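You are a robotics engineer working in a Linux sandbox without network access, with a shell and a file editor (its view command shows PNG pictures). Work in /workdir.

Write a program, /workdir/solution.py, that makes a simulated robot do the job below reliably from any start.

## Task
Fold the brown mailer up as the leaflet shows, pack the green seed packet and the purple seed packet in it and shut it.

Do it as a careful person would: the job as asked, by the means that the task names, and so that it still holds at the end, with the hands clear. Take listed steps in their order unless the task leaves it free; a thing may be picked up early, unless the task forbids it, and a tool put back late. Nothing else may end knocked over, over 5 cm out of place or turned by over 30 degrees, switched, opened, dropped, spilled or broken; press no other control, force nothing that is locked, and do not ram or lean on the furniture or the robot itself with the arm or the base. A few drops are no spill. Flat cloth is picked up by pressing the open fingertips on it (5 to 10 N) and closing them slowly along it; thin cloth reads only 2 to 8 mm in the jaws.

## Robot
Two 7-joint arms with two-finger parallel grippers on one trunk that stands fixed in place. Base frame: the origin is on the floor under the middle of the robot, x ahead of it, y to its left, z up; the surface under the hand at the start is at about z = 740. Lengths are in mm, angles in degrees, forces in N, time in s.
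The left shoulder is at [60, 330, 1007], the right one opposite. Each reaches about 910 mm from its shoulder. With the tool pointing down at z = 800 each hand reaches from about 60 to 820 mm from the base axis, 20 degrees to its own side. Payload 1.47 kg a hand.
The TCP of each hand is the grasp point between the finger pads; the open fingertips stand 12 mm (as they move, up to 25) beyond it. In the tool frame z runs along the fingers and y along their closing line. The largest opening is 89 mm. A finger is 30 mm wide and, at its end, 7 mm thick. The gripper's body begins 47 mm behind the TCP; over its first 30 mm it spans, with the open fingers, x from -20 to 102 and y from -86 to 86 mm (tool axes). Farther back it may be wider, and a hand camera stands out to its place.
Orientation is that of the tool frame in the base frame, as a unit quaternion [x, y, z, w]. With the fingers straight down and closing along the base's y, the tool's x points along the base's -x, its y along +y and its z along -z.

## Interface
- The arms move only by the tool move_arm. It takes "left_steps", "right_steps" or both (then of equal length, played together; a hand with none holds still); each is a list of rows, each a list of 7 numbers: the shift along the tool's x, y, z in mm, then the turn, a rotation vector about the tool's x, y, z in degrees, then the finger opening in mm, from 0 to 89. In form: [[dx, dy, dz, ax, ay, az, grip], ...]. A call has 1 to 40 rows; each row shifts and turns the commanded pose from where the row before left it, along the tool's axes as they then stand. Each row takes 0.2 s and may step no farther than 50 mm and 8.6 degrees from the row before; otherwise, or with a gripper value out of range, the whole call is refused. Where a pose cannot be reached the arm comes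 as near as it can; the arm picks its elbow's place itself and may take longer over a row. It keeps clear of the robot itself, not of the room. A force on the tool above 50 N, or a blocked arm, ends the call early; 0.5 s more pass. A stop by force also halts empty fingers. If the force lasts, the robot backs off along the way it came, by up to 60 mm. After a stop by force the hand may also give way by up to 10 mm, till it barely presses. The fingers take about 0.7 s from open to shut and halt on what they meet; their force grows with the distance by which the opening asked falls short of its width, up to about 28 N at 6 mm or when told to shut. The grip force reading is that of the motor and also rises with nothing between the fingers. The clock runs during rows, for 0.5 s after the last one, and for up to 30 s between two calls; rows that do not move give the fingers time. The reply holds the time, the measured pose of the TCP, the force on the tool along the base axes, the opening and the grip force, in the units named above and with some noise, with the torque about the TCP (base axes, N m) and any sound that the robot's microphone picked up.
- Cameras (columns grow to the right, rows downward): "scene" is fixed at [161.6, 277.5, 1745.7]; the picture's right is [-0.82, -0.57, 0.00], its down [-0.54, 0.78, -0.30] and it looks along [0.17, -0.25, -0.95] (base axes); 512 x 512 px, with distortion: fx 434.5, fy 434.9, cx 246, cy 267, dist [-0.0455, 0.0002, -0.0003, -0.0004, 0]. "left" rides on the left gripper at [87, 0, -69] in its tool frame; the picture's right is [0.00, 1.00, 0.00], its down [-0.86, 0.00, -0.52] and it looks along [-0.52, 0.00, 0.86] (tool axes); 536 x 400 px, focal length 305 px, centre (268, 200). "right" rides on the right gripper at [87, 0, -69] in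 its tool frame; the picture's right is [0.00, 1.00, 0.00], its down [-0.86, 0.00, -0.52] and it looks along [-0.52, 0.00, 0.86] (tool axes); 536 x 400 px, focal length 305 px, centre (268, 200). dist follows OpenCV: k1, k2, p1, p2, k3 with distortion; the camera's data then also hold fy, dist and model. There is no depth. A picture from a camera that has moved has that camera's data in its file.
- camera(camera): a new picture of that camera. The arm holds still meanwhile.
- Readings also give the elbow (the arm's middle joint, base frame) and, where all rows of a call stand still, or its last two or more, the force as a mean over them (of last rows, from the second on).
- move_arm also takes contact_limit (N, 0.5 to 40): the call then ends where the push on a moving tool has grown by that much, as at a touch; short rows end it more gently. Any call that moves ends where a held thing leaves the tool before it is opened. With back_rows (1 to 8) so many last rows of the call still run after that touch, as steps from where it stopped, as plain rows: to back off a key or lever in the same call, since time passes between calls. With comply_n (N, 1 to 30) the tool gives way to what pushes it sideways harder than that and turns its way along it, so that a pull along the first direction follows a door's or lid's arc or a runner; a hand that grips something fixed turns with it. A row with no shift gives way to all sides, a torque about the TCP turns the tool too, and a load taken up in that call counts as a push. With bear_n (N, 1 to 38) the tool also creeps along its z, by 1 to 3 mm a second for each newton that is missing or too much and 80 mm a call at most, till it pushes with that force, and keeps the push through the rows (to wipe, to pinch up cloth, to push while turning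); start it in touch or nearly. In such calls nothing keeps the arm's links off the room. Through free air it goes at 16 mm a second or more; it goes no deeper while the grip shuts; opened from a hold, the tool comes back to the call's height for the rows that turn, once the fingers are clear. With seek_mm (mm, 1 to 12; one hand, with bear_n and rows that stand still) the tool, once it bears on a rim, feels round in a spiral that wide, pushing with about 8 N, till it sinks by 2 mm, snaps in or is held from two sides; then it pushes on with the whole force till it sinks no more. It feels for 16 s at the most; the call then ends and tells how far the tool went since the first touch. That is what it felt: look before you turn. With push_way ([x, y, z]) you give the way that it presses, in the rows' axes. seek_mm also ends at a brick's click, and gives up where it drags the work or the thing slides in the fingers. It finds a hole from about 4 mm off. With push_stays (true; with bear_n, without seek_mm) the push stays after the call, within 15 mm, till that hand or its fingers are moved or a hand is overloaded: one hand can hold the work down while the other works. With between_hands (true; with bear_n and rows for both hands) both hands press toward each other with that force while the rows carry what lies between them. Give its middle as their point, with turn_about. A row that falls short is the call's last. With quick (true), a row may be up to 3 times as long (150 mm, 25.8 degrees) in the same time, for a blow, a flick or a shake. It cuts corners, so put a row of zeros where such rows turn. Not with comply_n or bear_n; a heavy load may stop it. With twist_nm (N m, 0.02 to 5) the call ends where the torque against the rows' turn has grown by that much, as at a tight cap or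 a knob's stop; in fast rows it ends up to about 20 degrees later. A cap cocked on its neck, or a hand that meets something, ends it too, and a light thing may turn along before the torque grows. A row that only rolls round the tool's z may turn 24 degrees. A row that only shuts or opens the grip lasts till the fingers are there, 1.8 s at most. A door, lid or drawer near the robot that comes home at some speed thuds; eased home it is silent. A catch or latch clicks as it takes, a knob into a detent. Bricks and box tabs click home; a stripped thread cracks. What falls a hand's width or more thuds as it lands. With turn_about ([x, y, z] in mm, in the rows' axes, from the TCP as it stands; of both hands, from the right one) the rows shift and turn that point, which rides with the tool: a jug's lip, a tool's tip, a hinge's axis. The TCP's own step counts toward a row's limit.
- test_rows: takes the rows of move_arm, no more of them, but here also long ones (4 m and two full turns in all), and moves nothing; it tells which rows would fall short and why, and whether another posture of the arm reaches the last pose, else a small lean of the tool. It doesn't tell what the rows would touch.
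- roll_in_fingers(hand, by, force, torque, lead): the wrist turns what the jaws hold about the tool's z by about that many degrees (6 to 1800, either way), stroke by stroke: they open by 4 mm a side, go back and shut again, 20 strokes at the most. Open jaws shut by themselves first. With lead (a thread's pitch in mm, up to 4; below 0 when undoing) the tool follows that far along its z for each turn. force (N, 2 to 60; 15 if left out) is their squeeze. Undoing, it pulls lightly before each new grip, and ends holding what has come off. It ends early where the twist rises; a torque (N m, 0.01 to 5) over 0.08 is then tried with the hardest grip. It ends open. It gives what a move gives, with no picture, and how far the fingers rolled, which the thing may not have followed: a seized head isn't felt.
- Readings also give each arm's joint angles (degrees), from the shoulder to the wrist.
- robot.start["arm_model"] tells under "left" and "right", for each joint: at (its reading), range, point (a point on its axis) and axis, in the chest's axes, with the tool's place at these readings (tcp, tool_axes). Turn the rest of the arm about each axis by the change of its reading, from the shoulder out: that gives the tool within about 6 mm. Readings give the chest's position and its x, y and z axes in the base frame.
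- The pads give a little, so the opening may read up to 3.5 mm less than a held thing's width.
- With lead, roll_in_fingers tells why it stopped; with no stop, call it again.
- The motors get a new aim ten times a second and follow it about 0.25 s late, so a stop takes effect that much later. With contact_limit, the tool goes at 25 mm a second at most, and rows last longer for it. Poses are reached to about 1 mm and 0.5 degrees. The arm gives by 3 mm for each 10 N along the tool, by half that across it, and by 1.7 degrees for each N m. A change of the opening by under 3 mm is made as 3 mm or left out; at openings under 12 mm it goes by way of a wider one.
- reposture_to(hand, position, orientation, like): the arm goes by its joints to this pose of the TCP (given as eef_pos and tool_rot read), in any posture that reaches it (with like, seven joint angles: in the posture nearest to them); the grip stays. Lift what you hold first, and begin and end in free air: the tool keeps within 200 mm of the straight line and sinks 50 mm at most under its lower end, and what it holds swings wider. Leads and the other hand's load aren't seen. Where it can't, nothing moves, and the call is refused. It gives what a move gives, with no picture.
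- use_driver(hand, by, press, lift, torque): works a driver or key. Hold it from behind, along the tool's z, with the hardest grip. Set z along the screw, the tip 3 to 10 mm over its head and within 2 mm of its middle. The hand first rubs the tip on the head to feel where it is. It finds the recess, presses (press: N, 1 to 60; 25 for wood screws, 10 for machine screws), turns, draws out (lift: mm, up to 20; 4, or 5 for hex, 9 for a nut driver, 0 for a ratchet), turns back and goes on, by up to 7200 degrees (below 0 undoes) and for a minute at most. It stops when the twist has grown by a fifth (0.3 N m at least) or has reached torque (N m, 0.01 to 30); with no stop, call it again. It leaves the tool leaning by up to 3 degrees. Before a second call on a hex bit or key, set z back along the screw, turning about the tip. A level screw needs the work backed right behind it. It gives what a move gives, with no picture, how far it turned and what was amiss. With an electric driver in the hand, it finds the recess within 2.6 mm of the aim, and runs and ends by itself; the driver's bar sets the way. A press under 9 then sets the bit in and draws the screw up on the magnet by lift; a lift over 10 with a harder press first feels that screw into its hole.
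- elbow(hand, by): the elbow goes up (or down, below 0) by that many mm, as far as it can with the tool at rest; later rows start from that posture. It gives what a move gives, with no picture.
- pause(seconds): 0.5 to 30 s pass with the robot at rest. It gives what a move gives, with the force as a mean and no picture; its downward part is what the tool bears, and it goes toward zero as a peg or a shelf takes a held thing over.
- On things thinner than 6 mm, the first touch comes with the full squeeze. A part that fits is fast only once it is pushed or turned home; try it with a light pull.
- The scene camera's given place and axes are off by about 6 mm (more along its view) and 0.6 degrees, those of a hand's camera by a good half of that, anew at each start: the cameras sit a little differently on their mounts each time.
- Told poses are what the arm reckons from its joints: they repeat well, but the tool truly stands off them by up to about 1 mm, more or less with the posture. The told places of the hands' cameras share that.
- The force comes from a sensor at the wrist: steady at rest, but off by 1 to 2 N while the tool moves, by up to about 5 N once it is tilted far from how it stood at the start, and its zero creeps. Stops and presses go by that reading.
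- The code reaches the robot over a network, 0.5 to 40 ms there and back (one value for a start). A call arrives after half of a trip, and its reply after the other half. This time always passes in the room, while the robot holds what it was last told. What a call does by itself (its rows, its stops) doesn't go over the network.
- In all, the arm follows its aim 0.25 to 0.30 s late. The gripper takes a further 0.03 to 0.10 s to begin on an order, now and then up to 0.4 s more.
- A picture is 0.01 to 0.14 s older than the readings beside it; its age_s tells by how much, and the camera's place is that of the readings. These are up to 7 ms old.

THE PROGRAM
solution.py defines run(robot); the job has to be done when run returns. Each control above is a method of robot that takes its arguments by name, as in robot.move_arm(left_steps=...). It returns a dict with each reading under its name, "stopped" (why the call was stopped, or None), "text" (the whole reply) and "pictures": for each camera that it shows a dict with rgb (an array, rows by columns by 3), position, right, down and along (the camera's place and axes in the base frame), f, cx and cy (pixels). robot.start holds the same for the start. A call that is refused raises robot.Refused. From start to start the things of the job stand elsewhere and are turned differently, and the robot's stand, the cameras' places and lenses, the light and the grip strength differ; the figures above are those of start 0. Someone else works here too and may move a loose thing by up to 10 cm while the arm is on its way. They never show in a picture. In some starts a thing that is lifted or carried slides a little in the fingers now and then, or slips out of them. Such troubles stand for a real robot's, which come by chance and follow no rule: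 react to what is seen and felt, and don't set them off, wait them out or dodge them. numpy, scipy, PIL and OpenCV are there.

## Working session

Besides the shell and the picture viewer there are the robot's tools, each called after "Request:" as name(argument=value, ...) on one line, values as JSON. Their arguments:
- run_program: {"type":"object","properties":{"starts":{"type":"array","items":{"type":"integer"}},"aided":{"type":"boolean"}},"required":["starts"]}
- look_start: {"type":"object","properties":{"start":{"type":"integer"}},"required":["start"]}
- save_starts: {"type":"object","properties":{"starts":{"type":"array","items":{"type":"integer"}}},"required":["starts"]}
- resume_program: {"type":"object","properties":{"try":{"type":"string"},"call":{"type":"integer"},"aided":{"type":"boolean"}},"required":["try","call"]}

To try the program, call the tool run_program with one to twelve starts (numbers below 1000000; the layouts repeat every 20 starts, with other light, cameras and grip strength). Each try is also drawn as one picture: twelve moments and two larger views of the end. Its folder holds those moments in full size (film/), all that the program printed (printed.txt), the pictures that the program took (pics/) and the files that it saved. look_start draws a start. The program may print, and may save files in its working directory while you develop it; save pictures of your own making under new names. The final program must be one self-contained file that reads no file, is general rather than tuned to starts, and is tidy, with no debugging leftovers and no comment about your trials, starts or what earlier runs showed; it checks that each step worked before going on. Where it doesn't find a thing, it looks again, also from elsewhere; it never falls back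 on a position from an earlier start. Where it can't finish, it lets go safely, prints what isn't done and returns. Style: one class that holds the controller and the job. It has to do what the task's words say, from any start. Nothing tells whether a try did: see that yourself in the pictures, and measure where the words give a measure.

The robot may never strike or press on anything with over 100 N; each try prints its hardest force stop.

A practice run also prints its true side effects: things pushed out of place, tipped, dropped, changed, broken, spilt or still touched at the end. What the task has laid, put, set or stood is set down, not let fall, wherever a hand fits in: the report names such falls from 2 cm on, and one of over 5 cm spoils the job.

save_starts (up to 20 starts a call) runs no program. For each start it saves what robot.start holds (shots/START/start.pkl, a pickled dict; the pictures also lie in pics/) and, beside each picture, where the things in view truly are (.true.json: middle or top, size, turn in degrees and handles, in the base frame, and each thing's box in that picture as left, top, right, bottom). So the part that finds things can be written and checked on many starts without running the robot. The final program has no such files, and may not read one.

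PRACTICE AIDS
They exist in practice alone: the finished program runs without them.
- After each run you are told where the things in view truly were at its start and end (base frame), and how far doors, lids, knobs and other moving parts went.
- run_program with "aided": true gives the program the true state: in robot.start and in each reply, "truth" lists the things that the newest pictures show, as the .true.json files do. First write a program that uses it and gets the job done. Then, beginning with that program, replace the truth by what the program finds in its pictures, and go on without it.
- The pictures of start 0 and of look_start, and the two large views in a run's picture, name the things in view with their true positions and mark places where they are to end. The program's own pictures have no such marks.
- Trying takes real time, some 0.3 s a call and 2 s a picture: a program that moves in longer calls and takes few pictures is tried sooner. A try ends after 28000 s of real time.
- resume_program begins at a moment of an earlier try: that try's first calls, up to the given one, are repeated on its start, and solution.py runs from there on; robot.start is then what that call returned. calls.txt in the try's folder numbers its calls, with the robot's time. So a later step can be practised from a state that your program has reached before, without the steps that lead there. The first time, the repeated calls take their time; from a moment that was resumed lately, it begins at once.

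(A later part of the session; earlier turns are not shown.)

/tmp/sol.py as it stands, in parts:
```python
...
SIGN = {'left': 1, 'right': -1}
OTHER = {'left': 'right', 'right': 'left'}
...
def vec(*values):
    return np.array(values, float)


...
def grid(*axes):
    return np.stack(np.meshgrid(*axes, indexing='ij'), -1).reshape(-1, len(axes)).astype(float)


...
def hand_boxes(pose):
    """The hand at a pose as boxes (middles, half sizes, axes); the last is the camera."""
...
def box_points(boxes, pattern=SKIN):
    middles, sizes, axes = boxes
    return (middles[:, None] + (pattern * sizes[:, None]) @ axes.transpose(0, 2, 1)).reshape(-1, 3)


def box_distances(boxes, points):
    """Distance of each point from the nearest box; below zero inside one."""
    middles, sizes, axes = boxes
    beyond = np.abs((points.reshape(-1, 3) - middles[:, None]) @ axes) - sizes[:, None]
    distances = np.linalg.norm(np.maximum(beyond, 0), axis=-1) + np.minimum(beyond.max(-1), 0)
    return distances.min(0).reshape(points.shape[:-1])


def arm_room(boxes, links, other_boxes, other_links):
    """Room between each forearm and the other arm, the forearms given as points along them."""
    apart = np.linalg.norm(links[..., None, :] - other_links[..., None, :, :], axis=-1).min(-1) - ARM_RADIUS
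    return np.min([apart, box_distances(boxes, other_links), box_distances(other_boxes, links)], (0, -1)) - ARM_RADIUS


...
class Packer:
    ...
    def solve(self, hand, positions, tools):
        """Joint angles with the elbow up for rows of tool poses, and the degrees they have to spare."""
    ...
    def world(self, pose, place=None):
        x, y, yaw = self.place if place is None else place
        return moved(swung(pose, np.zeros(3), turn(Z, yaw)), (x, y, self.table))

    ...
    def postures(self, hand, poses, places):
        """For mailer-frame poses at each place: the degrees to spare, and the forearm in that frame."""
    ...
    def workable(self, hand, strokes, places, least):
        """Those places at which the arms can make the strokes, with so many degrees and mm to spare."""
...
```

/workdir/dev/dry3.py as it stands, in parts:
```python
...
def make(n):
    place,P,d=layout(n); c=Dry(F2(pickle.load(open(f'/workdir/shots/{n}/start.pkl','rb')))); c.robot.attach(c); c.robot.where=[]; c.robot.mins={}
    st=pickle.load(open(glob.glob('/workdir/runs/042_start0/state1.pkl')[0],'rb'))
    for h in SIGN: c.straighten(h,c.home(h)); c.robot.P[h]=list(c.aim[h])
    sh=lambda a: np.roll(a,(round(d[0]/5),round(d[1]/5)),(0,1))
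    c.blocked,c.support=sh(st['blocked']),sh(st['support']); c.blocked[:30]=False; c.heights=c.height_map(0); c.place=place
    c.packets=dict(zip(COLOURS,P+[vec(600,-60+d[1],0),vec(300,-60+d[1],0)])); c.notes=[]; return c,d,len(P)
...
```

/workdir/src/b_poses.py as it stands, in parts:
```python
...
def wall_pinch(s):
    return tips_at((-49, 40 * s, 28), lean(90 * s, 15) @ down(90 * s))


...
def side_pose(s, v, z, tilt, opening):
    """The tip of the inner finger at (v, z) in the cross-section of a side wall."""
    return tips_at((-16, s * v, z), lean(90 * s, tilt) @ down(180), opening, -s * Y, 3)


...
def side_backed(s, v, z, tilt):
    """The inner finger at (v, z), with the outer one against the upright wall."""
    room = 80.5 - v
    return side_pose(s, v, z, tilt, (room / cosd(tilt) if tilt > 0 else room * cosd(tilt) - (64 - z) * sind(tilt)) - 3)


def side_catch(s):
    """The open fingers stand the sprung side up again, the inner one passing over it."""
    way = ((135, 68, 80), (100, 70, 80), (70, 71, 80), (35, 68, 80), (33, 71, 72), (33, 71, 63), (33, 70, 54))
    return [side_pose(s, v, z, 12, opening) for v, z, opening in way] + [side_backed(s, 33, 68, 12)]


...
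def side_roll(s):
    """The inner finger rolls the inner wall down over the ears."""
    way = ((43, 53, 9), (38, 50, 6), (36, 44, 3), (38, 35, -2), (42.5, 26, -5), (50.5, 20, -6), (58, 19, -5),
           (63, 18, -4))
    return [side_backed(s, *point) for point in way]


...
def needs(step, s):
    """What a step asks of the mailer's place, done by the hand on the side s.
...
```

```bash
cd /workdir; cat src/d_vision.py src/d2_finding.py; cat /tmp/feas.py
```

```text
    # ----------------------------------------------------------------------------- seeing

    def snap(self, hand):
        """A new picture of a hand's camera, with what is needed to measure in it."""
        picture = self.robot.camera(camera=hand)['pictures'][hand]
        view = dict(picture, hand=hand, hands=[hand_boxes(self.measured(h)) for h in SIGN],
                    axes=np.array([picture['right'], picture['down'], picture['along']]))
        return self.develop(view)

    def develop(self, view):
        """Adds maps of card, table, the flutes in cut edges and the packets' colours to a view."""
        rgb = cv2.GaussianBlur(np.float32(view['rgb']), (0, 0), 0.7) * self.white[view['hand']]
        red, green, blue = cv2.split(np.float32(rgb))
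        light = red + green + blue + 1
        warmth, greenness = (red - blue) / light, green / light
        plain = (greenness > 0.29) & (greenness < 0.43) & (light > 90)
        slope_y, slope_x = np.gradient(np.log(light + 40))
        a, b, c = (cv2.GaussianBlur(q, (0, 0), 1.6) for q in (slope_x ** 2, slope_x * slope_y, slope_y ** 2))
        corners = np.sqrt(np.maximum((a + c) / 2 - np.hypot((a - c) / 2, b), 0))
        view.update(warmth=warmth,
                    card=np.float32(plain & (warmth > 0.08)),
                    table=np.float32(plain & (warmth < -0.04) & (blue - red > 9)),
                    flutes=np.float32(np.clip(corners / 0.04 - 0.25, 0, 2)),
                    green=np.float32((green > 1.1 * red + 5) & (green > 1.15 * blue + 5) & (light > 80)),
                    purple=np.float32((red > 1.03 * green + 3) & (blue > 1.1 * green + 8) & (light > 60)))
        return view

    def project(self, view, points, mount=None):
        """Pixels of base-frame points; mount holds the camera's small shift and turn."""
        mount = self.mount[view['hand']] if mount is None else mount
        seen = (points - view['position']) @ view['axes'].T
        seen = seen + np.cross(np.radians(mount[3:]), seen) + mount[:3]
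        x, y = np.moveaxis(np.clip(seen[..., :2] / np.maximum(seen[..., 2:], 1e-3), -2, 2), -1, 0)
        if view.get('dist') is not None:
            k1, k2, p1, p2, k3 = view['dist']
            r2 = x * x + y * y
            grow = 1 + r2 * (k1 + r2 * (k2 + r2 * k3))
            x, y = (x * grow + 2 * p1 * x * y + p2 * (r2 + 2 * x * x),
                    y * grow + 2 * p2 * x * y + p1 * (r2 + 2 * y * y))
        return np.stack([x * view['f'] + view['cx'], y * view.get('fy', view['f']) + view['cy']], -1) - 0.5

    def shape(self, place=None, angles=None):
        """The panels' rotations and shifts in the base frame."""
        x, y, yaw = self.place if place is None else place
        rotations, shifts = folded(self.angles if angles is None else angles)
        return turn(Z, yaw) @ rotations, shifts @ turn(Z, -yaw) + vec(x, y, self.table)

    def edges(self, view, shape, among=slice(None)):
        """The outline samples that a view shows: those against the table, and fluted ones facing it.

        Returns their panels, flat points, pixels, outward directions in the picture, and which of
        them stand against the table.
        """
        panels, flat = EDGE_PANEL[among], EDGE_POINT[among]
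        eye, points = vec(*view['position']), carried(shape, panels, flat)
        outward, face = np.einsum('nij,nj->ni', shape[0][panels], EDGE_NORMAL[among]), shape[0][panels, :, 2]
        distance, rays = np.linalg.norm(points - eye, axis=1), unit(points - eye)
        across = unit(np.cross(np.cross(face, outward), rays))
        across *= np.where(dot(across, outward) < 0, -1, 1)[:, None]
        behind = card_depth(shape, eye, unit(points + 4.5 * across - eye))
        fluted = EDGE_FLUTED[among] & (dot(outward, rays) < -0.7) & (behind > distance + 8) & (distance > 120)
        free = np.isinf(behind) & ~fluted
        shown = (free | fluted) & (card_depth(shape, eye, rays) > distance - 5)
        for boxes in view['hands']:
            shown &= box_depth(boxes, eye, rays, 3) > distance
        flat = flat + np.outer(free * np.sign(dot(across, face)), Z * CARD / 2)
        points = carried(shape, panels, flat)
        pixels = self.project(view, points)
        shown &= np.all((pixels > 6) & (pixels < vec(*view['flutes'].shape[::-1]) - 7), axis=1)
        normals = unit(self.project(view, points + across) - pixels)
        return panels[shown], flat[shown], pixels[shown], normals[shown], free[shown]

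    @staticmethod
    def match_edges(view, pixels, normals, free, span):
        """How far out from each pixel the picture's edge lies, and whether there is one."""
        steps = np.arange(-span - 3, span + 3.1, 0.5)
        line = pixels[:, None] + steps[:, None] * normals[:, None]
        warmth, card, table, flutes = (sample(view[key], line) for key in ('warmth', 'card', 'table', 'flutes'))
        border = np.clip((warmth[:, 4:-8] - warmth[:, 8:-4]) / 0.16, 0, None) * card[:, :-12] * table[:, 12:]
        strength = np.where(free[:, None], border, flutes[:, 6:-6])
        steps = steps[6:-6]
        best = (strength * (1 - 0.4 * np.abs(steps) / span)).argmax(1)
        weight = strength ** 2 * (np.abs(steps - steps[best, None]) <= 1.5) + 1e-9
        return weight @ steps / weight.sum(1), strength[np.arange(len(best)), best] > 0.3

    def fit(self, views, spans=(9, 5, 3), calibrate=False):
        """Adjusts the mailer's place and fold angles, or the camera mounts, to the views' edges.

        Returns the share of the edges in view that the pictures bear out.
        """
        names = [] if calibrate else [n for n in NAMES if self.angles[n] and not n.endswith('rim')]
        hands = list(SIGN) if calibrate else []
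        values = np.r_[self.place, [self.angles[n] for n in names], np.ravel([self.mount[h] for h in hands])]
        prior = np.r_[values[:3 + len(names)], np.zeros(6 * len(hands))]
        leeway = np.r_[50, 50, 30, [2.5] * len(names), [3, 3, 6, 0.4, 0.4, 0.4] * len(hands)]

        def unpack(v):
            return (v[:3], {**self.angles, **dict(zip(names, v[3:]))},
                    {**self.mount, **dict(zip(hands, v[3 + len(names):].reshape(-1, 6)))})

        def misses(v):
            place, angles, mount = unpack(v)
            shape = self.shape(place, angles)
            return np.concatenate([
                dot(self.project(view, carried(shape, panels, flat), mount[view['hand']]) - targets, normals)
                for view, panels, flat, targets, normals in matches])

        for span in spans:
            matches, expected = [], 0
            for view in views:
                panels, flat, pixels, normals, free = self.edges(view, self.shape())
                offset, found = self.match_edges(view, pixels, normals, free, span)
                targets = pixels + offset[:, None] * normals
                matches.append((view, panels[found], flat[found], targets[found], normals[found]))
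                known = sum(sample(view[key], pixels + 4 * normals) for key in ('card', 'table')) > 0.5
                expected += (found | known).sum()
            miss = misses(values)
            if len(miss) < 30:
                return 0.0
            slopes = np.column_stack([(misses(values + 0.01 * e) - miss) / 0.01 for e in np.eye(len(values))])
            change = np.zeros(len(values))
            for width in np.linspace(span, span / 3, 6):
                weight = 0.3 / (1 + ((miss + slopes @ change) / width) ** 2) ** 2
                change = np.linalg.solve(slopes.T * weight @ slopes + np.diag(leeway ** -2.0),
                                         (prior - values) / leeway ** 2 - slopes.T * weight @ miss)
            values = values + change
            self.place, self.angles, self.mount = unpack(values)
        return (np.abs(misses(values)) < 1.5).sum() / expected

    def search(self, views, middle, extent):
        """Moves the mailer to the place within middle +- extent where it covers card best."""
        points = carried(folded(self.angles), FACE_PANEL[::2], FACE_POINT[::2])
        maps = [cv2.blur(1.5 * view['card'] - 0.5 * view['table'] - 0.5, (7, 7)) for view in views]
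        for extent, step in ((extent, (20, 20, 12)), ((20, 20, 12), (5, 5, 3))):
            places = middle + grid(*(np.arange(-e, e + 1, s) for e, s in zip(extent, step)))
            scores = [sum(sample(image, self.project(view, spread(points, part) + self.table * Z), -0.4).sum(1)
                          for view, image in zip(views, maps))
                      for part in np.array_split(places, len(places) // 2000 + 1)]
            middle = places[np.concatenate(scores).argmax()]
        self.place = vec(*middle[:2], wrap(middle[2]))

    def scan(self, view, name, low, high):
        """Sets a fold's angle to the one between low and high that the view bears out best."""
        among = np.isin(EDGE_PANEL, hanging_on(name))
        angles, scores = np.arange(low, high + 1, 2.0), []
        for angle in angles:
            shape = self.shape(angles={**self.angles, name: angle})
            _, _, pixels, normals, free = self.edges(view, shape, among)
            score = sample(view['flutes'], pixels[~free]).sum() - 0.3 * (~free).sum()
            for step in (2.5, 6):
                inner, outer = pixels[free] - step * normals[free], pixels[free] + step * normals[free]
                score += 0.5 * (sample(view['card'], inner) * sample(view['table'], outer)
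                                - 0.5 * sample(view['table'], inner) - 0.5 * sample(view['card'], outer)).sum()
            scores.append(score - 0.01 * abs(angle - self.angles[name]))
        self.angles[name] = angles[np.argmax(scores)]

    def glance(self, hand, *folds):
        """Measures the mailer from where the hand stands; folds are (name, low, high) to search.

        False, with nothing changed, if the picture doesn't bear the result out.
        """
        view = self.snap(hand)
        place, angles = self.place, dict(self.angles)
        for moved_away in (False, True):
            if moved_away:
                self.search([view], place, (120, 120, 48))
            self.fit([view], (14, 7))
            for name, low, high in folds:
                self.scan(view, name, low, high)
            if self.fit([view]) > 0.55:
                self.note_packets([view])
                return True
            self.place, self.angles = place, dict(angles)
        return False

    def look(self, hand, *folds):
        """Measures the mailer from above, trying other places if need be."""
        s = SIGN[hand]
        eyes = [(-15, 110 * s, 330), (-100, 130 * s, 330), (-15, 200 * s, 320), (-150, 40 * s, 360), (90, 160 * s, 350)]
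        if not self.duty[OTHER[hand]]:
            self.withdraw(OTHER[hand])
        for first in range(3):
            poses = [self.world(looking(vec(*eye), (0, 35 * s, 20), azimuth * s))
                     for eye in eyes[first:] + eyes[:first] for azimuth in (90, 50, 0, -45)]
            self.travel(hand, *(pose for pose, spare in zip(poses, self.spare(hand, poses)) if spare > 15))
            if self.glance(hand, *folds):
                return
        raise RuntimeError('the mailer is not seen as it should be')

    def overview(self, sides, x=440):
        """Pictures of the table from high up, each hand at the given y."""
        views = []
        for hand, y in sides.items():
            eye = vec(x, y, self.table + 450)
            self.travel(hand, *(looking(eye, eye - Z, azimuth, 89) for azimuth in (0, 30, -30)))
            views.append(self.snap(hand))
            self.set_grip(hand, 0)
            views.append(self.snap(hand))
        return views

    def survey(self):
        """Finds the flat blank, calibrates both cameras on it, and maps the table."""
        views = []
        self.place = None
        for hand in SIGN:
            self.straighten(hand, self.home(hand))
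        for left, right, x in ((270, -150, 440), (80, -330, 520), (450, 20, 520)):
            views += self.overview({'right': right, 'left': left} if right < 0 else {'left': left, 'right': right}, x)
            self.search(views[::2], vec(450, 50, 0), (280, 460, 180))
            if self.fit(views[::2], (14, 9, 6)) > 0.3:
                break
            self.place = None
        else:
            raise RuntimeError('no flat mailer in sight')
        self.angles = dict.fromkeys(NAMES, 0.0)
        for hand in SIGN:
            self.withdraw(OTHER[hand])
            shoulder, middle = self.arms[hand]['point'][0], self.world((vec(60, 0, 330), np.eye(3), 0))[0]
            away = (middle - shoulder) * (1, 1, 0)
            eye = middle - max(0, np.linalg.norm(away) - 560) * unit(away)
            for way in (-1, 1):
                self.travel(hand, *(looking(eye, eye - Z, bearing(away) + way * a) for a in (70, 50, 30)))
                views.append(self.snap(hand))
        self.balance(views)
        self.survey_views = views
        self.calibrate()
        self.blocked[:] = True
        self.note_packets(views)
        self.map_table(views)

    def balance(self, views):
        """Takes each camera's colour cast out, by the colour of the card."""
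        points = carried(self.shape(), FACE_PANEL, FACE_POINT)
        for hand in SIGN:
            colours = []
            for view in (v for v in views if v['hand'] == hand):
                pixels = self.project(view, points)
                pixels = np.round(pixels[sample(view['card'], pixels) > 0.99]).astype(int)
                colours += list(view['rgb'][pixels[:, 1], pixels[:, 0]])
            if len(colours) > 50:
                self.white[hand] = vec(175, 145, 103) / np.median(colours, axis=0)
        for view in views:
            self.develop(view)

    def calibrate(self):
        if self.fit(self.survey_views, (12, 9, 6, 4, 3), calibrate=True) < 0.75:
            self.mount = {hand: np.zeros(6) for hand in SIGN}
            raise RuntimeError('the pictures of the blank do not agree')

    def map_table(self, views):
        """Marks as blocked all that no view shows to be bare table, mailer or packet."""
        floor = np.dstack([MAP_POINTS, np.full(self.blocked.shape, self.table)])
        bare = np.any([sample(view['table'], self.project(view, floor)) > 0.9 for view in views], axis=0)
        bare = cv2.morphologyEx(np.uint8(bare), cv2.MORPH_OPEN, np.ones((2, 2), np.uint8)) > 0
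        own = distance_to(map_of(np.vstack([mailer_points(self.shape())]
                                           + [packet_points(p) for p in self.packets.values()]))) < 13
        free = cv2.morphologyEx(np.uint8(bare | own), cv2.MORPH_CLOSE, np.ones((5, 5), np.uint8))
        parts = cv2.connectedComponents(free)[1]
        free = parts == map_value(parts, self.place)
        top = cv2.fillConvexPoly(np.zeros(free.shape, np.uint8), cv2.convexHull(cv2.findNonZero(np.uint8(free & bare))), 1)
        # Between the robot and the table's front edge there is neither table nor obstacle.
        front = np.where(top.any(0), top.argmax(0), len(top))
        front = np.minimum(front, np.median(front[front < len(top)]) + 4)
        self.support = distance_to(top == 0) > 8
        self.blocked = ~free & (np.arange(len(top))[:, None] > front + 1)
        self.heights = self.height_map(0)

    def height_map(self, margin):
        """How high the hands must keep: things near free table count as low, those further in as tall."""
        inside = distance_to(distance_to(self.blocked) > margin)
        return np.where(inside > 0, np.clip(1.4 * inside, 100, 260), -2.0)

    def with_packets(self, heights, margin=5):
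        held = list(self.load.values()) + self.packed
        loose = [packet_points(place) for colour, place in self.packets.items() if colour not in held]
        if not loose:
            return heights
        return np.maximum(heights, np.where(distance_to(map_of(np.vstack(loose))) <= margin, PACKET[2], -2))

    def packet_overlap(self, view, outline, middle, axes):
        """Intersection over union of a blob's outline and a packet's, as the view would show it."""
        hull = cv2.convexHull(np.float32(self.project(view, middle + (CORNERS * PACKET / 2) @ axes.T)))
        shared = cv2.intersectConvexConvex(hull, outline)[0]
        return shared / (cv2.contourArea(hull) + cv2.contourArea(outline) - shared + 1e-9)

    @staticmethod
    def blobs(view, colour):
        """Convex outlines of the patches of a colour."""
        mask = cv2.morphologyEx(np.uint8(view[colour]), cv2.MORPH_OPEN, np.ones((2, 2), np.uint8))
        mask = cv2.morphologyEx(mask, cv2.MORPH_CLOSE, np.ones((7, 7), np.uint8))
        hulls = map(cv2.convexHull, cv2.findContours(mask, cv2.RETR_EXTERNAL, cv2.CHAIN_APPROX_SIMPLE)[0])
        return [np.float32(hull) for hull in hulls if cv2.contourArea(hull) > 600]

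    @staticmethod
    def climb(score, start, step):
        """The values near start with the best score, and that score."""
        simplex = start + np.vstack([np.zeros(len(start)), np.diag(step)])
        best = minimize(lambda v: -score(v), start, method='Nelder-Mead',
                        options=dict(initial_simplex=simplex, xatol=0.2, fatol=1e-3))
        return best.x, -best.fun

    def find_packet(self, view, colour, bottom=0):
        """(match, place) of the packet of a colour lying flat at that height, best match first."""
        found = []
        for outline in self.blobs(view, colour):
            corners = outline.reshape(-1, 2)
            middle = corners.mean(0)
            ring = middle + (corners - middle) * 1.25
            if sum(sample(view[key], ring) for key in ('table', 'card')).mean() < 0.5:
                continue
            ray = vec(*(middle - (view['cx'], view['cy'])) / view['f'], 1) @ view['axes']
            z = self.table + bottom + PACKET[2] / 2
            x, y, _ = view['position'] + ray * (z - view['position'][2]) / min(ray[2], -0.1)

            def score(v):
                return self.packet_overlap(view, outline, vec(v[0], v[1], z), turn(Z, v[2]))

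            start = max((vec(x, y, yaw) for yaw in range(0, 180, 20)), key=score)
            if score(start) > 0.4:
                place, match = self.climb(score, start, (6, 6, 10))
                found.append((match, place))
        return sorted((f for f in found if f[0] > 0.84), key=lambda f: -f[0])

    def note_packets(self, views):
        """Keeps the places of the loose packets up to date."""
        for colour in COLOURS:
            if colour not in self.packed and colour not in self.load.values():
                found = [f for view in views for f in self.find_packet(view, colour)]
                if found:
                    self.packets[colour] = max(found, key=lambda f: f[0])[1]

    # --------------------------------------------------------------------------- planning

    def postures(self, hand, poses, places):
        """For mailer-frame poses at each place: the degrees to spare, and the forearm in that frame."""
        turns, origins = turn(Z, places[:, 2])[:, None], places * (1, 1, 0) + self.table * Z
        positions = spread(np.array([p[0] for p in poses]), places) + self.table * Z
        joints, spare = self.solve(hand, positions.reshape(-1, 3),
                                   (turns @ np.array([p[1] for p in poses])).reshape(-1, 3, 3))
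        spare = spare.reshape(len(places), -1).min(1)
        spare[np.ptp(joints[:, 6].reshape(len(places), -1), axis=1) > 150] = -1
        links = self.forearm(hand, joints).reshape(len(places), len(poses), -1, 3)
        return spare, (links - origins[:, None, None]) @ turns

    def workable(self, hand, strokes, places, least):
        """Those places at which the arms can make the strokes, with so many degrees and mm to spare."""
        for poses, hold in strokes:
            if not len(places):
                break
            spare, links = self.postures(hand, poses, places)
            if hold:
                other_spare, other_links = self.postures(OTHER[hand], [hold], places)
                rooms = [arm_room(hand_boxes(pose), links[:, k], hand_boxes(hold), other_links[:, 0]) / 2 - 2
                         for k, pose in enumerate(poses)]
                spare = np.min([spare, other_spare, *rooms], axis=0)
            places = places[spare > least]
        return places

    def is_flat(self):
        return self.angles['front wall'] < 45

    def carriers(self, place):
        """The hands that can take the mailer to a place: both while it is flat, else one, or none."""
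        places = self.place + np.linspace(0, 1, 4)[:, None] * (place - self.place)
        if self.is_flat():
            return list(SIGN) * (len(self.workable('left', [([slide_hold(1)], slide_hold(-1))], places, 3)) == 4)
        for hand in sorted(SIGN, key=lambda h: (self.duty[h] != 'pinch', -SIGN[h] * place[1])):
            poses = [self.world(wall_pinch(SIGN[hand]), p) for p in places]
            if self.postures(hand, [self.local(pose) for pose in poses], self.place[None])[0][0] > 8:
                return [hand]
        return []

    def best_place(self, step, side, heights, least):
        """(cost, place, points swept) for the nearest place with room and reach for a step, or None."""
        strokes, feet = needs(step, SIGN[side])
        body = mailer_points(folded(self.angles))[::3]
        cloud = np.vstack([body] + [box_points(hand_boxes(pose), CORNERS)
                                    for poses, hold in strokes for pose in poses + [hold] if pose])
        places = np.vstack([self.place, grid(np.arange(280, 561, 15), np.arange(-200, 361, 15), np.arange(-40, 61, 10))])
        places = places[map_value(self.support, spread(np.c_[feet, np.zeros(len(feet))], places)).all(1)]
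        for place in self.shunned:
            places = places[apart(places, place) > 45]
        for points in (cloud[::7], cloud):
            places = places[(points[:, 2] + 1 > map_value(heights, spread(points, places))).all(1)]
        for batch in np.array_split(places[np.argsort(apart(places, self.place))], len(places) // 60 + 1):
            for place in self.workable(side, strokes, batch, least):
                # On its way the flat blank may turn less than the hands do.
                shares = np.linspace(0, 1, 6)[:, None]
                shares = np.vstack([shares * (1, 1, 1), shares * (0.9, 0.9, 0.6 if self.is_flat() else 1)])
                passed = spread(body, self.place + shares * (place - self.place))
                crossed = (passed[..., 2] < map_value(heights, passed)).sum(1)
                if apart(place, self.place) == 0 or (crossed.max() <= crossed[0] and self.carriers(place)):
                    return apart(place, self.place), place, np.vstack([*passed, spread(cloud, place)[0]])
        return None

    def station(self, step, sides):
        """Puts the mailer where one of these hands can do a step, and returns that hand.

        Packets that leave no such place are moved out of the way first.
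        """
        for spare_packets, margin, least in ((True, 10, 15), (False, 10, 15), (False, 3, 6)):
            heights = self.height_map(margin)
            heights = self.with_packets(heights, margin + 3) if spare_packets else heights
            plans = {side: self.best_place(step, side, heights, least) for side in sides}
            plans = {side: plan for side, plan in plans.items() if plan}
            if plans:
                break
        else:
            raise RuntimeError('there is no room on the table for this step')
        side = min(plans, key=lambda s: plans[s][0] + 60 * (self.duty[s] == 'pinch'))
        cost, place, swept = plans[side]
        if not spare_packets:
            room = distance_to(map_of(swept[swept[:, 2] < PACKET[2] + 8]))
            for colour in list(self.packets):
                if colour not in self.packed and map_value(room, packet_points(self.packets[colour])).min() < 16:
                    self.park(colour, room, place)
        for _ in range(5):
            if cost < 12 or not self.carriers(place):
                break
            self.bring(place)
            cost = apart(self.place, place)
        if cost > 20:
            raise RuntimeError('the mailer does not follow the hands')
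        return side
import sys; __name__='x'
exec(open('/workdir/dev/dry3.py').read())
c,d,k=make(3)
places=grid(np.arange(340,521,30),np.arange(-50,261,50),np.arange(-40,61,10))
def table(name,hand,strokes,least=15):
    ok=c.workable(hand,strokes,places,least)
    print(f'{name:22s}',hand[0],' '.join(f"{y}:{(ok[:,2]==y).sum():2d}" for y in range(-40,61,10)))
if len(sys.argv)<2:
  for hand,s in SIGN.items():
    st,_=needs('side',s)
    for n,x in zip(('sweep','roll','righting'),st): table(n,hand,[x]); table(n+' nohold',hand,[(x[0],None)])
    table('ears',hand,needs('ears',s)[0]); table('back',hand,needs('back',s)[0]); table('wing',hand,needs('wing',s)[0]); table('lid',hand,needs('lid',s)[0])
  for hand,s in SIGN.items():
    table('side all',hand,needs('side',s)[0]); table('side all 6',hand,needs('side',s)[0],6); table('side two',hand,needs('side',s)[0][:2])
```

```bash
cd /workdir; cat > /tmp/f3.py <<'E'
import sys; __name__='x'
exec(open('/workdir/dev/dry3.py').read())
c,d,k=make(3)
np.set_printoptions(precision=0,suppress=True,linewidth=160)
for hand,s,yaws in (('left',1,(0,10,20,30,40)),):
  poses=side_catch(s)+side_roll(s); hold=wall_pinch(-s)
  for yaw in yaws:
    place=vec(420,100,yaw)[None]
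    print('yaw',yaw)
    osp,ol=c.postures(OTHER[hand],[hold],place)
    for p in poses[::2]:
        sp,l=c.postures(hand,[p],place)
        room=arm_room(hand_boxes(p),l[:,0],hand_boxes(hold),ol[:,0])
        w=c.world(p,place[0]); j=c.solve(hand,w[0][None],w[1][None])[0][0]
        hh=box_distances(hand_boxes(p),box_points(hand_boxes(hold))).min()
        print('  ',p[0],round(p[2]),'spare',sp,'other',osp,'room',room,'hand-hand',round(hh),j)
E
python /tmp/f3.py
```

```text
yaw 0
   [-16. 180.  74.] 80 spare [9.] other [17.] room [161.] hand-hand 121 [  4.  -7.   0. 153.  22.  34. 166.]
   [-16. 115.  77.] 80 spare [-1.] other [17.] room [98.] hand-hand 57 [ 14.  -5.   0. 152.  22.  32. 176.]
   [-16.  75.  80.] 72 spare [-3.] other [17.] room [63.] hand-hand 22 [  21.   -4.    0.  150.   22.   31. -178.]
   [-16.  67.  85.] 54 spare [-1.] other [17.] room [63.] hand-hand 18 [  22.   -4.    0.  150.   21.   32. -176.]
   [-16.  67.  74.] 35 spare [4.] other [17.] room [76.] hand-hand 25 [  23.   -2.    0.  149.   17.   30. -171.]
   [-16.  61.  66.] 42 spare [16.] other [17.] room [54.] hand-hand 19 [  25.    0.    0.  148.    5.   31. -159.]
   [-16.  62.  52.] 38 spare [29.] other [17.] room [32.] hand-hand 14 [  28.    4.    0.  145.   -8.   34. -146.]
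   [-16.  70.  45.] 23 spare [27.] other [17.] room [38.] hand-hand 23 [  26.    5.    0.  146.   -8.   32. -146.]
yaw 10
   [-16. 180.  74.] 80 spare [-1.] other [21.] room [161.] hand-hand 121 [  6. -14.   0. 161.  23.  31. 176.]
   [-16. 115.  77.] 80 spare [2.] other [21.] room [98.] hand-hand 57 [  17.  -10.    0.  158.   23.   29. -173.]
   [-16.  75.  80.] 72 spare [9.] other [21.] room [63.] hand-hand 22 [  23.   -7.    0.  154.   22.   28. -166.]
   [-16.  67.  85.] 54 spare [11.] other [21.] room [63.] hand-hand 18 [  24.   -7.    0.  153.   21.   29. -164.]
   [-16.  67.  74.] 35 spare [16.] other [21.] room [76.] hand-hand 25 [  25.   -4.    0.  153.   16.   28. -159.]
   [-16.  61.  66.] 42 spare [25.] other [21.] room [54.] hand-hand 19 [  27.   -1.    0.  150.    5.   30. -147.]
   [-16.  62.  52.] 38 spare [29.] other [21.] room [32.] hand-hand 14 [  29.    3.    0.  146.   -7.   34. -136.]
   [-16.  70.  45.] 23 spare [28.] other [21.] room [38.] hand-hand 23 [  28.    4.    0.  147.   -7.   33. -136.]
yaw 20
   [-16. 180.  74.] 80 spare [5.] other [26.] room [161.] hand-hand 121 [   9.  -21.    0.  168.   22.   29. -170.]
   [-16. 115.  77.] 80 spare [16.] other [26.] room [98.] hand-hand 57 [  20.  -14.    0.  162.   22.   25. -159.]
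   [-16.  75.  80.] 72 spare [20.] other [26.] room [63.] hand-hand 22 [  25.   -9.    0.  157.   20.   25. -153.]
   [-16.  67.  85.] 54 spare [20.] other [26.] room [63.] hand-hand 18 [  26.   -9.    0.  156.   20.   25. -151.]
   [-16.  67.  74.] 35 spare [20.] other [26.] room [76.] hand-hand 25 [  27.   -6.    0.  155.   15.   25. -146.]
   [-16.  61.  66.] 42 spare [24.] other [26.] room [54.] hand-hand 19 [  28.   -2.    0.  151.    4.   29. -135.]
   [-16.  62.  52.] 38 spare [30.] other [26.] room [32.] hand-hand 14 [  30.    3.    0.  146.   -6.   35. -125.]
   [-16.  70.  45.] 23 spare [28.] other [26.] room [38.] hand-hand 23 [  29.    3.    0.  148.   -6.   33. -126.]
yaw 30
   [-16. 180.  74.] 80 spare [6.] other [30.] room [161.] hand-hand 121 [  15.  -29.    0.  175.   19.   27. -152.]
   [-16. 115.  77.] 80 spare [15.] other [30.] room [98.] hand-hand 57 [  24.  -17.    0.  166.   19.   22. -142.]
   [-16.  75.  80.] 72 spare [17.] other [30.] room [63.] hand-hand 22 [  28.  -11.    0.  160.   17.   22. -137.]
   [-16.  67.  85.] 54 spare [18.] other [30.] room [63.] hand-hand 18 [  29.  -11.    0.  159.   16.   23. -136.]
   [-16.  67.  74.] 35 spare [18.] other [30.] room [76.] hand-hand 25 [  29.   -8.    0.  157.   12.   23. -131.]
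   [-16.  61.  66.] 42 spare [24.] other [30.] room [54.] hand-hand 19 [  30.   -3.    0.  152.    3.   29. -123.]
   [-16.  62.  52.] 38 spare [30.] other [30.] room [32.] hand-hand 14 [  31.    2.    0.  147.   -4.   35. -115.]
   [-16.  70.  45.] 23 spare [29.] other [30.] room [38.] hand-hand 23 [  31.    3.    0.  148.   -4.   34. -116.]
yaw 40
   [-16. 180.  74.] 80 spare [-1.] other [35.] room [161.] hand-hand 121 [  22.  -36.    0.  180.   13.   26. -129.]
   [-16. 115.  77.] 80 spare [12.] other [35.] room [98.] hand-hand 57 [  29.  -20.    0.  169.   13.   20. -123.]
   [-16.  75.  80.] 72 spare [14.] other [35.] room [63.] hand-hand 22 [  31.  -12.    0.  162.   12.   19. -120.]
   [-16.  67.  85.] 54 spare [15.] other [35.] room [63.] hand-hand 18 [  31.  -12.    0.  160.   11.   20. -119.]
   [-16.  67.  74.] 35 spare [17.] other [35.] room [76.] hand-hand 25 [  31.   -8.    0.  158.    8.   22. -116.]
   [-16.  61.  66.] 42 spare [23.] other [35.] room [54.] hand-hand 19 [  32.   -4.    0.  153.    2.   28. -110.]
   [-16.  62.  52.] 38 spare [31.] other [35.] room [32.] hand-hand 14 [  33.    2.    0.  147.   -3.   36. -105.]
   [-16.  70.  45.] 23 spare [29.] other [35.] room [38.] hand-hand 23 [  32.    2.    0.  148.   -3.   34. -105.]
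```

```bash
cd /workdir; cat > /tmp/f4.py <<'E'
import sys; __name__='x'
exec(open('/workdir/dev/dry3.py').read())
c,d,k=make(3)
print(c.arms['left']['range'])
places=grid(np.arange(340,551,30),np.arange(-110,321,40),np.arange(-40,61,10))
def table(name,hand,strokes,least=15):
    ok=c.workable(hand,strokes,places,least)
    print(f'{name:26s}',hand[0],' '.join(f"{y}:{(ok[:,2]==y).sum():2d}" for y in range(-40,61,10)))
for hand,s in SIGN.items():
  hold=wall_pinch(-s)
  for least in (15,8):
    table(f'roll {least}',hand,[(side_roll(s)[2::3],hold)],least)
    table(f'catch end {least}',hand,[(side_catch(s)[3::3],hold)],least)
    for t in (12,6,0):
        table(f'catch0 tilt {t} {least}',hand,[([side_pose(s,135,68,t,80)],hold)],least)
    table(f'catch0 tilt 0 o40 {least}',hand,[([side_pose(s,135,68,0,30)],hold)],least)
    table(f'sweep {least}',hand,needs('side',s)[0][:1],least)
    table(f'righting {least}',hand,needs('side',s)[0][2:],least)
    table(f'all {least}',hand,needs('side',s)[0],least)
E
python /tmp/f4.py
```

```text
[[-175.  175.]
 [-116.  118.]
 [-175.  175.]
 [  -3.  181.]
 [-175.  175.]
 [ -95.  178.]
 [-175.  175.]]
roll 15                    l -40: 0 -30: 0 -20: 0 -10: 0 0: 0 10: 0 20: 0 30: 0 40: 0 50: 0 60: 0
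catch end 15               l -40: 9 -30: 4 -20:15 -10:22 0:20 10:33 20:39 30:38 40:36 50:30 60:25
catch0 tilt 12 15          l -40: 9 -30: 4 -20:20 -10:35 0:32 10:33 20:26 30:17 40: 7 50: 4 60:12
catch0 tilt 6 15           l -40: 9 -30: 4 -20:18 -10:27 0:28 10:34 20:39 30:43 40:46 50:42 60:41
catch0 tilt 0 15           l -40: 9 -30: 3 -20:12 -10:18 0:26 10:41 20:47 30:52 40:55 50:52 60:49
catch0 tilt 0 o40 15       l -40: 9 -30: 1 -20: 7 -10:16 0:25 10:45 20:56 30:63 40:62 50:59 60:57
sweep 15                   l -40: 9 -30: 4 -20:26 -10:53 0:72 10:72 20:49 30:26 40: 9 50: 0 60: 2
righting 15                l -40: 9 -30: 0 -20: 7 -10:29 0:53 10:79 20:87 30:88 40:87 50:75 60:54
all 15                     l -40: 0 -30: 0 -20: 0 -10: 0 0: 0 10: 0 20: 0 30: 0 40: 0 50: 0 60: 0
roll 8                     l -40:16 -30: 3 -20:11 -10:35 0:55 10:71 20:81 30:85 40:84 50:82 60:79
catch end 8                l -40:33 -30:22 -20:35 -10:41 0:45 10:51 20:57 30:66 40:76 50:71 60:70
catch0 tilt 12 8           l -40:33 -30:30 -20:50 -10:54 0:48 10:56 20:50 30:46 40:45 50:46 60:44
catch0 tilt 6 8            l -40:33 -30:25 -20:40 -10:47 0:54 10:56 20:54 30:57 40:57 50:55 60:53
catch0 tilt 0 8            l -40:32 -30:20 -20:30 -10:47 0:53 10:58 20:61 30:69 40:69 50:63 60:61
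catch0 tilt 0 o40 8        l -40:31 -30:18 -20:29 -10:49 0:54 10:57 20:69 30:76 40:73 50:71 60:67
sweep 8                    l -40:22 -30:28 -20:60 -10:84 0:88 10:82 20:68 30:44 40:18 50: 4 60:10
righting 8                 l -40:23 -30: 6 -20:30 -10:59 0:70 10:82 20:87 30:88 40:87 50:85 60:67
all 8                      l -40:14 -30: 2 -20: 0 -10: 0 0: 6 10:18 20:26 30:21 40:10 50: 4 60: 1
roll 15                    r -40: 0 -30: 0 -20: 0 -10: 0 0: 0 10: 0 20: 0 30: 0 40: 0 50: 0 60: 0
catch end 15               r -40:58 -30:66 -20:71 -10:65 0:39 10:19 20: 4 30: 3 40: 0 50: 0 60:11
catch0 tilt 12 15          r -40:33 -30:43 -20:49 -10:46 0:23 10: 9 20: 7 30: 4 40: 0 50: 0 60:11
catch0 tilt 6 15           r -40:70 -30:73 -20:69 -10:60 0:37 10:16 20: 4 30: 4 40: 0 50: 0 60:11
catch0 tilt 0 15           r -40:76 -30:78 -20:77 -10:72 0:47 10:26 20: 8 30: 3 40: 0 50: 0 60:11
catch0 tilt 0 o40 15       r -40:82 -30:82 -20:80 -10:79 0:50 10:28 20:11 30: 2 40: 0 50: 0 60:11
sweep 15                   r -40: 0 -30: 8 -20:25 -10:51 0:58 10:41 20:25 30: 8 40: 0 50: 0 60: 3
righting 15                r -40:61 -30:77 -20:69 -10:54 0:25 10: 4 20: 1 30: 0 40: 0 50: 0 60: 5
all 15                     r -40: 0 -30: 0 -20: 0 -10: 0 0: 0 10: 0 20: 0 30: 0 40: 0 50: 0 60: 0
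roll 8                     r -40:78 -30:86 -20:86 -10:86 0:82 10:65 20:35 30:14 40: 0 50: 7 60:26
catch end 8                r -40:87 -30:87 -20:87 -10:82 0:60 10:39 20:28 30:17 40:11 50:15 60:30
catch0 tilt 12 8           r -40:74 -30:75 -20:72 -10:60 0:48 10:41 20:28 30:26 40:18 50:15 60:30
catch0 tilt 6 8            r -40:78 -30:79 -20:83 -10:75 0:57 10:44 20:30 30:19 40:14 50:15 60:30
catch0 tilt 0 8            r -40:82 -30:83 -20:86 -10:87 0:72 10:51 20:31 30:18 40:11 50:15 60:30
catch0 tilt 0 o40 8        r -40:85 -30:86 -20:87 -10:88 0:76 10:55 20:31 30:19 40:10 50:15 60:30
sweep 8                    r -40: 5 -30:19 -20:45 -10:77 0:82 10:78 20:64 30:48 40: 8 50:10 60:10
righting 8                 r -40:76 -30:82 -20:72 -10:62 0:43 10:30 20:13 30: 3 40: 3 50: 9 60:13
all 8                      r -40: 5 -30:19 -20:30 -10:30 0:11 10: 1 20: 0 30: 0 40: 0 50: 2 60: 8
```

```bash
cd /workdir; python - <<'E'
import re
p='src/b_poses.py'; s=open(p).read()
s=s.replace("""    way = ((135, 68, 80), (100, 70, 80), (70, 71, 80), (35, 68, 80), (33, 71, 72), (33, 71, 63), (33, 70, 54))
    return [side_pose(s, v, z, 12, opening) for v, z, opening in way] + [side_backed(s, 33, 68, 12)]""",
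"""    way = ((135, 68, 5, 80), (100, 70, 8, 80), (70, 71, 11, 80), (35, 68, 12, 80), (33, 71, 12, 72),
           (33, 71, 12, 63), (33, 70, 12, 54))
    return [side_pose(s, *point) for point in way] + [side_backed(s, 33, 68, 12)]""")
open(p,'w').write(s)
p='src/d2_finding.py'; s=open(p).read()
s=s.replace("other_links[:, 0]) / 2 - 2","other_links[:, 0]) - 10")
s=s.replace("((True, 10, 15), (False, 10, 15), (False, 3, 6))","((True, 10, 15), (True, 8, 9), (False, 10, 12), (False, 3, 6))")
open(p,'w').write(s)
E
python /tmp/feas.py; cat dev/dryall.sh; cat dev/tail.py | head -120
```

```text
sweep                  l -40: 6 -30: 1 -20:11 -10:25 0:37 10:38 20:26 30:12 40: 2 50: 0 60: 0
sweep nohold           l -40:40 -30:48 -20:49 -10:49 0:49 10:38 20:26 30:12 40: 2 50: 0 60: 0
roll                   l -40: 3 -30: 0 -20: 0 -10: 0 0: 2 10:14 20:18 30:15 40:13 50: 6 60: 9
roll nohold            l -40: 9 -30: 0 -20: 0 -10: 0 0: 5 10:14 20:18 30:15 40:13 50: 6 60: 9
righting               l -40: 6 -30: 0 -20: 6 -10:19 0:33 10:47 20:49 30:49 40:49 50:47 60:35
righting nohold        l -40:31 -30:32 -20:37 -10:42 0:45 10:48 20:49 30:49 40:49 50:47 60:35
ears                   l -40: 6 -30: 1 -20:11 -10:25 0:36 10:25 20:14 30: 2 40: 0 50: 0 60: 0
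back                   l -40: 0 -30: 0 -20: 0 -10: 2 0:14 10: 3 20: 0 30: 0 40: 0 50: 0 60: 0
wing                   l -40: 6 -30: 0 -20:11 -10:25 0:37 10:48 20:43 30:34 40:24 50: 9 60: 1
lid                    l -40: 0 -30: 0 -20: 0 -10: 2 0: 2 10: 0 20: 0 30: 0 40: 0 50: 0 60: 0
sweep                  r -40: 0 -30: 2 -20:10 -10:28 0:33 10:21 20:12 30: 2 40: 0 50: 0 60: 0
sweep nohold           r -40: 0 -30: 2 -20:10 -10:28 0:48 10:48 20:48 30:49 40:41 50:26 60:13
roll                   r -40:25 -30:35 -20:38 -10:38 0:23 10:10 20: 0 30: 0 40: 0 50: 0 60: 1
roll nohold            r -40:32 -30:35 -20:41 -10:42 0:33 10:19 20: 4 30: 0 40: 0 50: 0 60: 6
righting               r -40:35 -30:47 -20:40 -10:33 0:14 10: 1 20: 0 30: 0 40: 0 50: 0 60: 0
righting nohold        r -40:35 -30:47 -20:43 -10:38 0:28 10:21 20:15 30:10 40: 9 50: 7 60: 6
ears                   r -40: 0 -30: 1 -20: 8 -10:21 0:31 10:18 20: 7 30: 0 40: 0 50: 0 60: 0
back                   r -40: 0 -30: 0 -20: 2 -10: 1 0: 3 10: 0 20: 0 30: 0 40: 0 50: 0 60: 0
wing                   r -40:10 -30:19 -20:38 -10:44 0:34 10:22 20:12 30: 0 40: 0 50: 0 60: 0
lid                    r -40: 0 -30: 0 -20: 0 -10: 0 0: 2 10: 3 20: 1 30: 0 40: 0 50: 0 60: 0
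side all               l -40: 3 -30: 0 -20: 0 -10: 0 0: 2 10: 9 20:12 30: 5 40: 2 50: 0 60: 0
side all 6             l -40:11 -30: 1 -20: 0 -10: 2 0:12 10:21 20:22 30:18 40:10 50: 1 60: 3
side two               l -40: 3 -30: 0 -20: 0 -10: 0 0: 2 10:10 20:12 30: 5 40: 2 50: 0 60: 0
side all               r -40: 0 -30: 2 -20:10 -10:16 0: 7 10: 0 20: 0 30: 0 40: 0 50: 0 60: 0
side all 6             r -40: 5 -30:10 -20:25 -10:35 0:23 10: 6 20: 0 30: 0 40: 0 50: 0 60: 3
side two               r -40: 0 -30: 2 -20:10 -10:24 0:22 10: 9 20: 0 30: 0 40: 0 50: 0 60: 0
export OMP_NUM_THREADS=1 OPENBLAS_NUM_THREADS=1; cd /workdir
A=""; B=""; i=0; for s in ${@:-0 1 2 3 4 5 6 7 8 9 10 11 12 13 14 15 16 17 18 19}; do if [ $((i%2)) = 0 ]; then A="$A $s"; else B="$B $s"; fi; i=$((i+1)); done
python dev/dry3.py $A > /tmp/a.txt 2>&1 & python dev/dry3.py $B > /tmp/b.txt 2>&1; wait; cat /tmp/a.txt /tmp/b.txt | sed 's/\. / /g; s/\.\]/]/g; s/  */ /g; s/<<module>//g' | tr -d "'" | cut -c1-330


# ======================================================================= development harness
import base64, pickle, time, traceback, zlib
np.set_printoptions(precision=1, suppress=True, linewidth=200)
TRUE_NAME = {'lid wing': 'wing', 'wall top': 'rim', 'outer wall': 'wall', 'tuck flap': 'flap', 'tuck': 'flap'}
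SHORT = lambda n: ''.join(w[0] for w in n.split()).upper().replace('LW', 'LWi' if 'wing' in n else 'LW').replace('RW', 'RWi' if 'wing' in n else 'RW')


def digest(truth):
    things = truth['things'] if isinstance(truth, dict) else (truth or [])
    out = dict(angles={}, packets=[], place=None)
    for t in things:
        n = t['name']
        if n == 'brown mailer':
            out['place'] = vec(*t['centre'][:2], wrap(t['yaw'] + 90)); out['tilt'] = t['tilt']
        elif n == 'seed packet':
            out['packets'].append((*t['centre'], t['yaw'] + 90, t['tilt']))
        elif n.startswith('brown mailer') and 'now' in t:
            n = n[13:]
            for a, b in TRUE_NAME.items():
                n = n.replace(a, b)
            out['angles'][n] = t['now']
    return out


class Proxy:
    def __init__(s, robot, n):
        s.r, s.n, s.start, s.Refused, s.truth, s.t, s.log = robot, n, robot.start, robot.Refused, None, 0, []

    def __getattr__(s, name):
        def call(**k):
            s.n += 1
            r = getattr(s.r, name)(**k)
            s.t = r.get('time_s', s.t)
            if name == 'camera':
                s.truth = r.get('truth')
            else:
                import inspect
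                where = '<'.join(f.function for f in inspect.stack(0)[1:6] if f.function not in ('move', 'go', 'nudge', 'perform', 'run', 'job'))
                s.log.append(f"{s.n} {s.t:.0f}s {where} " + ' | '.join(
                    f"{h[0]} {vec(*r[h + '_eef_pos'])} w{r[h + '_width']:.1f} F{vec(*r[h + '_wrist_force'])}" for h in SIGN) + f" {r.get('stopped') or ''} {'CLICK' * ('click' in r['text'])}")
                if r.get('stopped') and 'contact_limit' not in k or 'heard' in r['text'] or 'out of reach' in r['text']:
                    t = r['text']
                    print(f"  [{s.n}] {where}: stopped={r.get('stopped')}", t[t.find('heard'):][:40].split('\n')[0] if 'heard' in t else '', t[:200] if 'out of reach' in t else '')
            return r
        return call


class Dev(Packer):
    KEYS = ('arms', 'aim', 'zero', 'duty', 'load', 'clicks', 'white', 'mount', 'table', 'blocked', 'support', 'heights', 'place', 'angles', 'packets', 'packed', 'done')

    def read_arm(self, hand):
        return None if STATE else super().read_arm(hand)

    def snap(self, hand):
        view = super().snap(hand)
        view['n'] = self.robot.n
        self.seen.append(dict(n=self.robot.n, hand=hand, hands=view['hands'], truth=digest(self.robot.truth), poses={h: self.measured(h) for h in SIGN},
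                              **pickle.loads(pickle.dumps({k: getattr(self, k) for k in ('place', 'angles', 'mount', 'white', 'table', 'packets', 'packed', 'load')}))))
        return view

    def fit(self, *a, **k):
        self.q = super().fit(*a, **k)
        return self.q

    def compare(self, text):
        t = digest(self.robot.truth)
        text += f' q={self.q:.2f} at {self.place}'
        if t['place'] is not None:
            text += f" err {self.place - t['place']}" + (f" tilt {t['tilt']}" if t['tilt'] else '')
        text += ' ' + ' '.join(f"{SHORT(n)}={self.angles[n]:.0f}/{a:.0f}" for n, a in t['angles'].items() if abs(self.angles[n] - a) > 3.5 or n in self.asked)
        if not t['angles']:
            text += ' '.join(f"{SHORT(n)}={self.angles[n]:.0f}" for n in self.asked)
        print(text)

    def glance(self, hand, *folds):
        ok = super().glance(hand, *folds)
        self.asked = [f[0] for f in folds]
        self.seen[-1]['folds'] = folds
        self.compare(f"  [{self.robot.n}] {hand[0]} {'sees' if ok else 'FAILS'}")
        return ok

    def move(self, paths, *a, **k):
        r = super().move(paths, *a, **k)
        import inspect
        stack = [f.function for f in inspect.stack(0)[1:9]]
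        if PEEK and set(stack) & set(PEEK) and not {'travel', 'withdraw', 'look', 'pinch', 'bring'} & set(stack):
            hand = next(iter(paths))
            self.robot.camera(camera=hand); t = digest(self.robot.truth); self.seen.append(dict(n=self.robot.n, hand=hand, truth=t, hands=[hand_boxes(self.measured(h)) for h in SIGN],
                **pickle.loads(pickle.dumps({k: getattr(self, k) for k in ('place', 'angles', 'mount', 'white', 'table', 'packets', 'packed', 'load')}))))
            now = {SHORT(n): round(a) for n, a in t['angles'].items()}
            if t['place'] is not None:
                now['at'] = (*np.round(t['place']).astype(int).tolist(), t['tilt'])
            new = {k: v for k, v in now.items() if self.peeked.get(k) != v}; self.peeked.update(now)
            p = self.local(self.measured(hand))
            print(f"    {self.robot.n} {hand[0]} tip{p[0] + p[1][:, 2] * reach(p[2])} w{p[2]:.1f} F{self.force(hand)}", *(f'{k}={v}' for k, v in sorted(new.items())))
        return r

    def calibrate(self):
        try:
            super().calibrate()
        finally:
            self.asked = []
            self.compare(f"  calibrated table {self.table:.1f} {self.mount['left']} {self.mount['right']}")

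    def bring(self, place):
        print(f'  [{self.robot.n}] bring {self.place} -> {place} by {self.carriers(place)}')
        super().bring(place)

    def park(self, colour, *a):
        print(f'  [{self.robot.n}] park {colour} from {self.packets[colour]}')
        super().park(colour, *a)
        print(f'  [{self.robot.n}] parked at {self.packets[colour]}', digest(self.robot.truth)['packets'])

    def slide_in_hand(self, hand):
        r = super().slide_in_hand(hand)
        print(f'  [{self.robot.n}] in hand {vec(*r)}', digest(self.robot.truth)['packets'])
        return r
```

```bash
cd /workdir; nproc; sed -n 120,200p dev/tail.py; cat dev/mk2.py; python dev/mk2.py last=6 from=045_start3:5 peek=roll_side_in
```

```text
2

    def back_off(self):
        print('    ', ' < '.join(f'{f.name}:{f.lineno}' for f in traceback.extract_tb(__import__('sys').exc_info()[2])[:0:-1] if f.name != 'call'), f'[{self.robot.n}]')
        self.fails += 1
        if self.fails > MAX_FAILS:
            raise KeyboardInterrupt
        super().back_off()

    def job(self):
        self.seen, self.fails, self.asked, self.q, first = [], 0, [], 0, 0
        self.peeked = {}
        if STATE:
            state = pickle.loads(zlib.decompress(base64.b64decode(STATE)))
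            first, self.robot.n = state.pop('step'), state.pop('n')
            self.__dict__.update(state)
        try:
            for i, (title, step) in list(enumerate(self.steps()))[first:LAST + 1]:
                print(f'== {i} {title} call {self.robot.n} t={self.robot.t:.0f} cpu={time.process_time():.0f}')
                if not self.perform(title, step):
                    print('GAVE UP'); break
                if self.robot.log[-1].split()[0] != str(self.robot.n):
                    self.reading = self.robot.pause(seconds=0.5)
                pickle.dump({**{k: getattr(self, k) for k in self.KEYS}, 'step': i + 1, 'n': self.robot.n}, open(f'state{i + 1}.pkl', 'wb'))
                if i == 0:
                    print('  packets', self.packets, 'white', self.white)
            else:
                if LAST >= len(self.steps()) - 1:
                    for hand in SIGN:
                        self.withdraw(hand)
                    print(f'ALL DONE t={self.robot.t:.0f} cpu={time.process_time():.0f}')
        except KeyboardInterrupt:
            print('too many failures')
        except Exception:
            print(traceback.format_exc())
        pickle.dump(self.seen, open('seen.pkl', 'wb'))
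        open('log.txt', 'w').write('\n'.join(self.robot.log) + '\n')


def run(robot):
    Dev(Proxy(robot, 0)).job()
"""mk2.py [last=N] [fails=N] [from=RUN:STEP] | final : builds solution.py"""
import sys, glob, zlib, base64, pickle
o = dict(a.split('=') for a in sys.argv[1:] if '=' in a)
src = ''.join(open(f'/workdir/src/{n}.py').read() for n in ('a_geometry', 'b_poses', 'c_motion', 'd2_finding', 'd_vision', 'e_job'))
if 'final' not in sys.argv:
    state = None
    if 'from' in o:
        run, step = o['from'].split(':'); raw = open(glob.glob(f'/workdir/runs/{run}*/state{step}.pkl')[0], 'rb').read()
        state = base64.b64encode(zlib.compress(raw)).decode(); print('resume', glob.glob(f'/workdir/runs/{run}*/state{step}.pkl')[0], 'call', pickle.loads(raw)['n'])
    src += f"\nLAST = {o.get('last', 99)}\nMAX_FAILS = {o.get('fails', 0)}\nPEEK = {o['peek'].split(',') if 'peek' in o else None}\nSTATE = {state!r}\n" + open('/workdir/dev/tail.py').read()
open('/workdir/solution.py', 'w').write(src); compile(src, 's', 'exec')
resume /workdir/runs/045_start3/state5.pkl call 283
```

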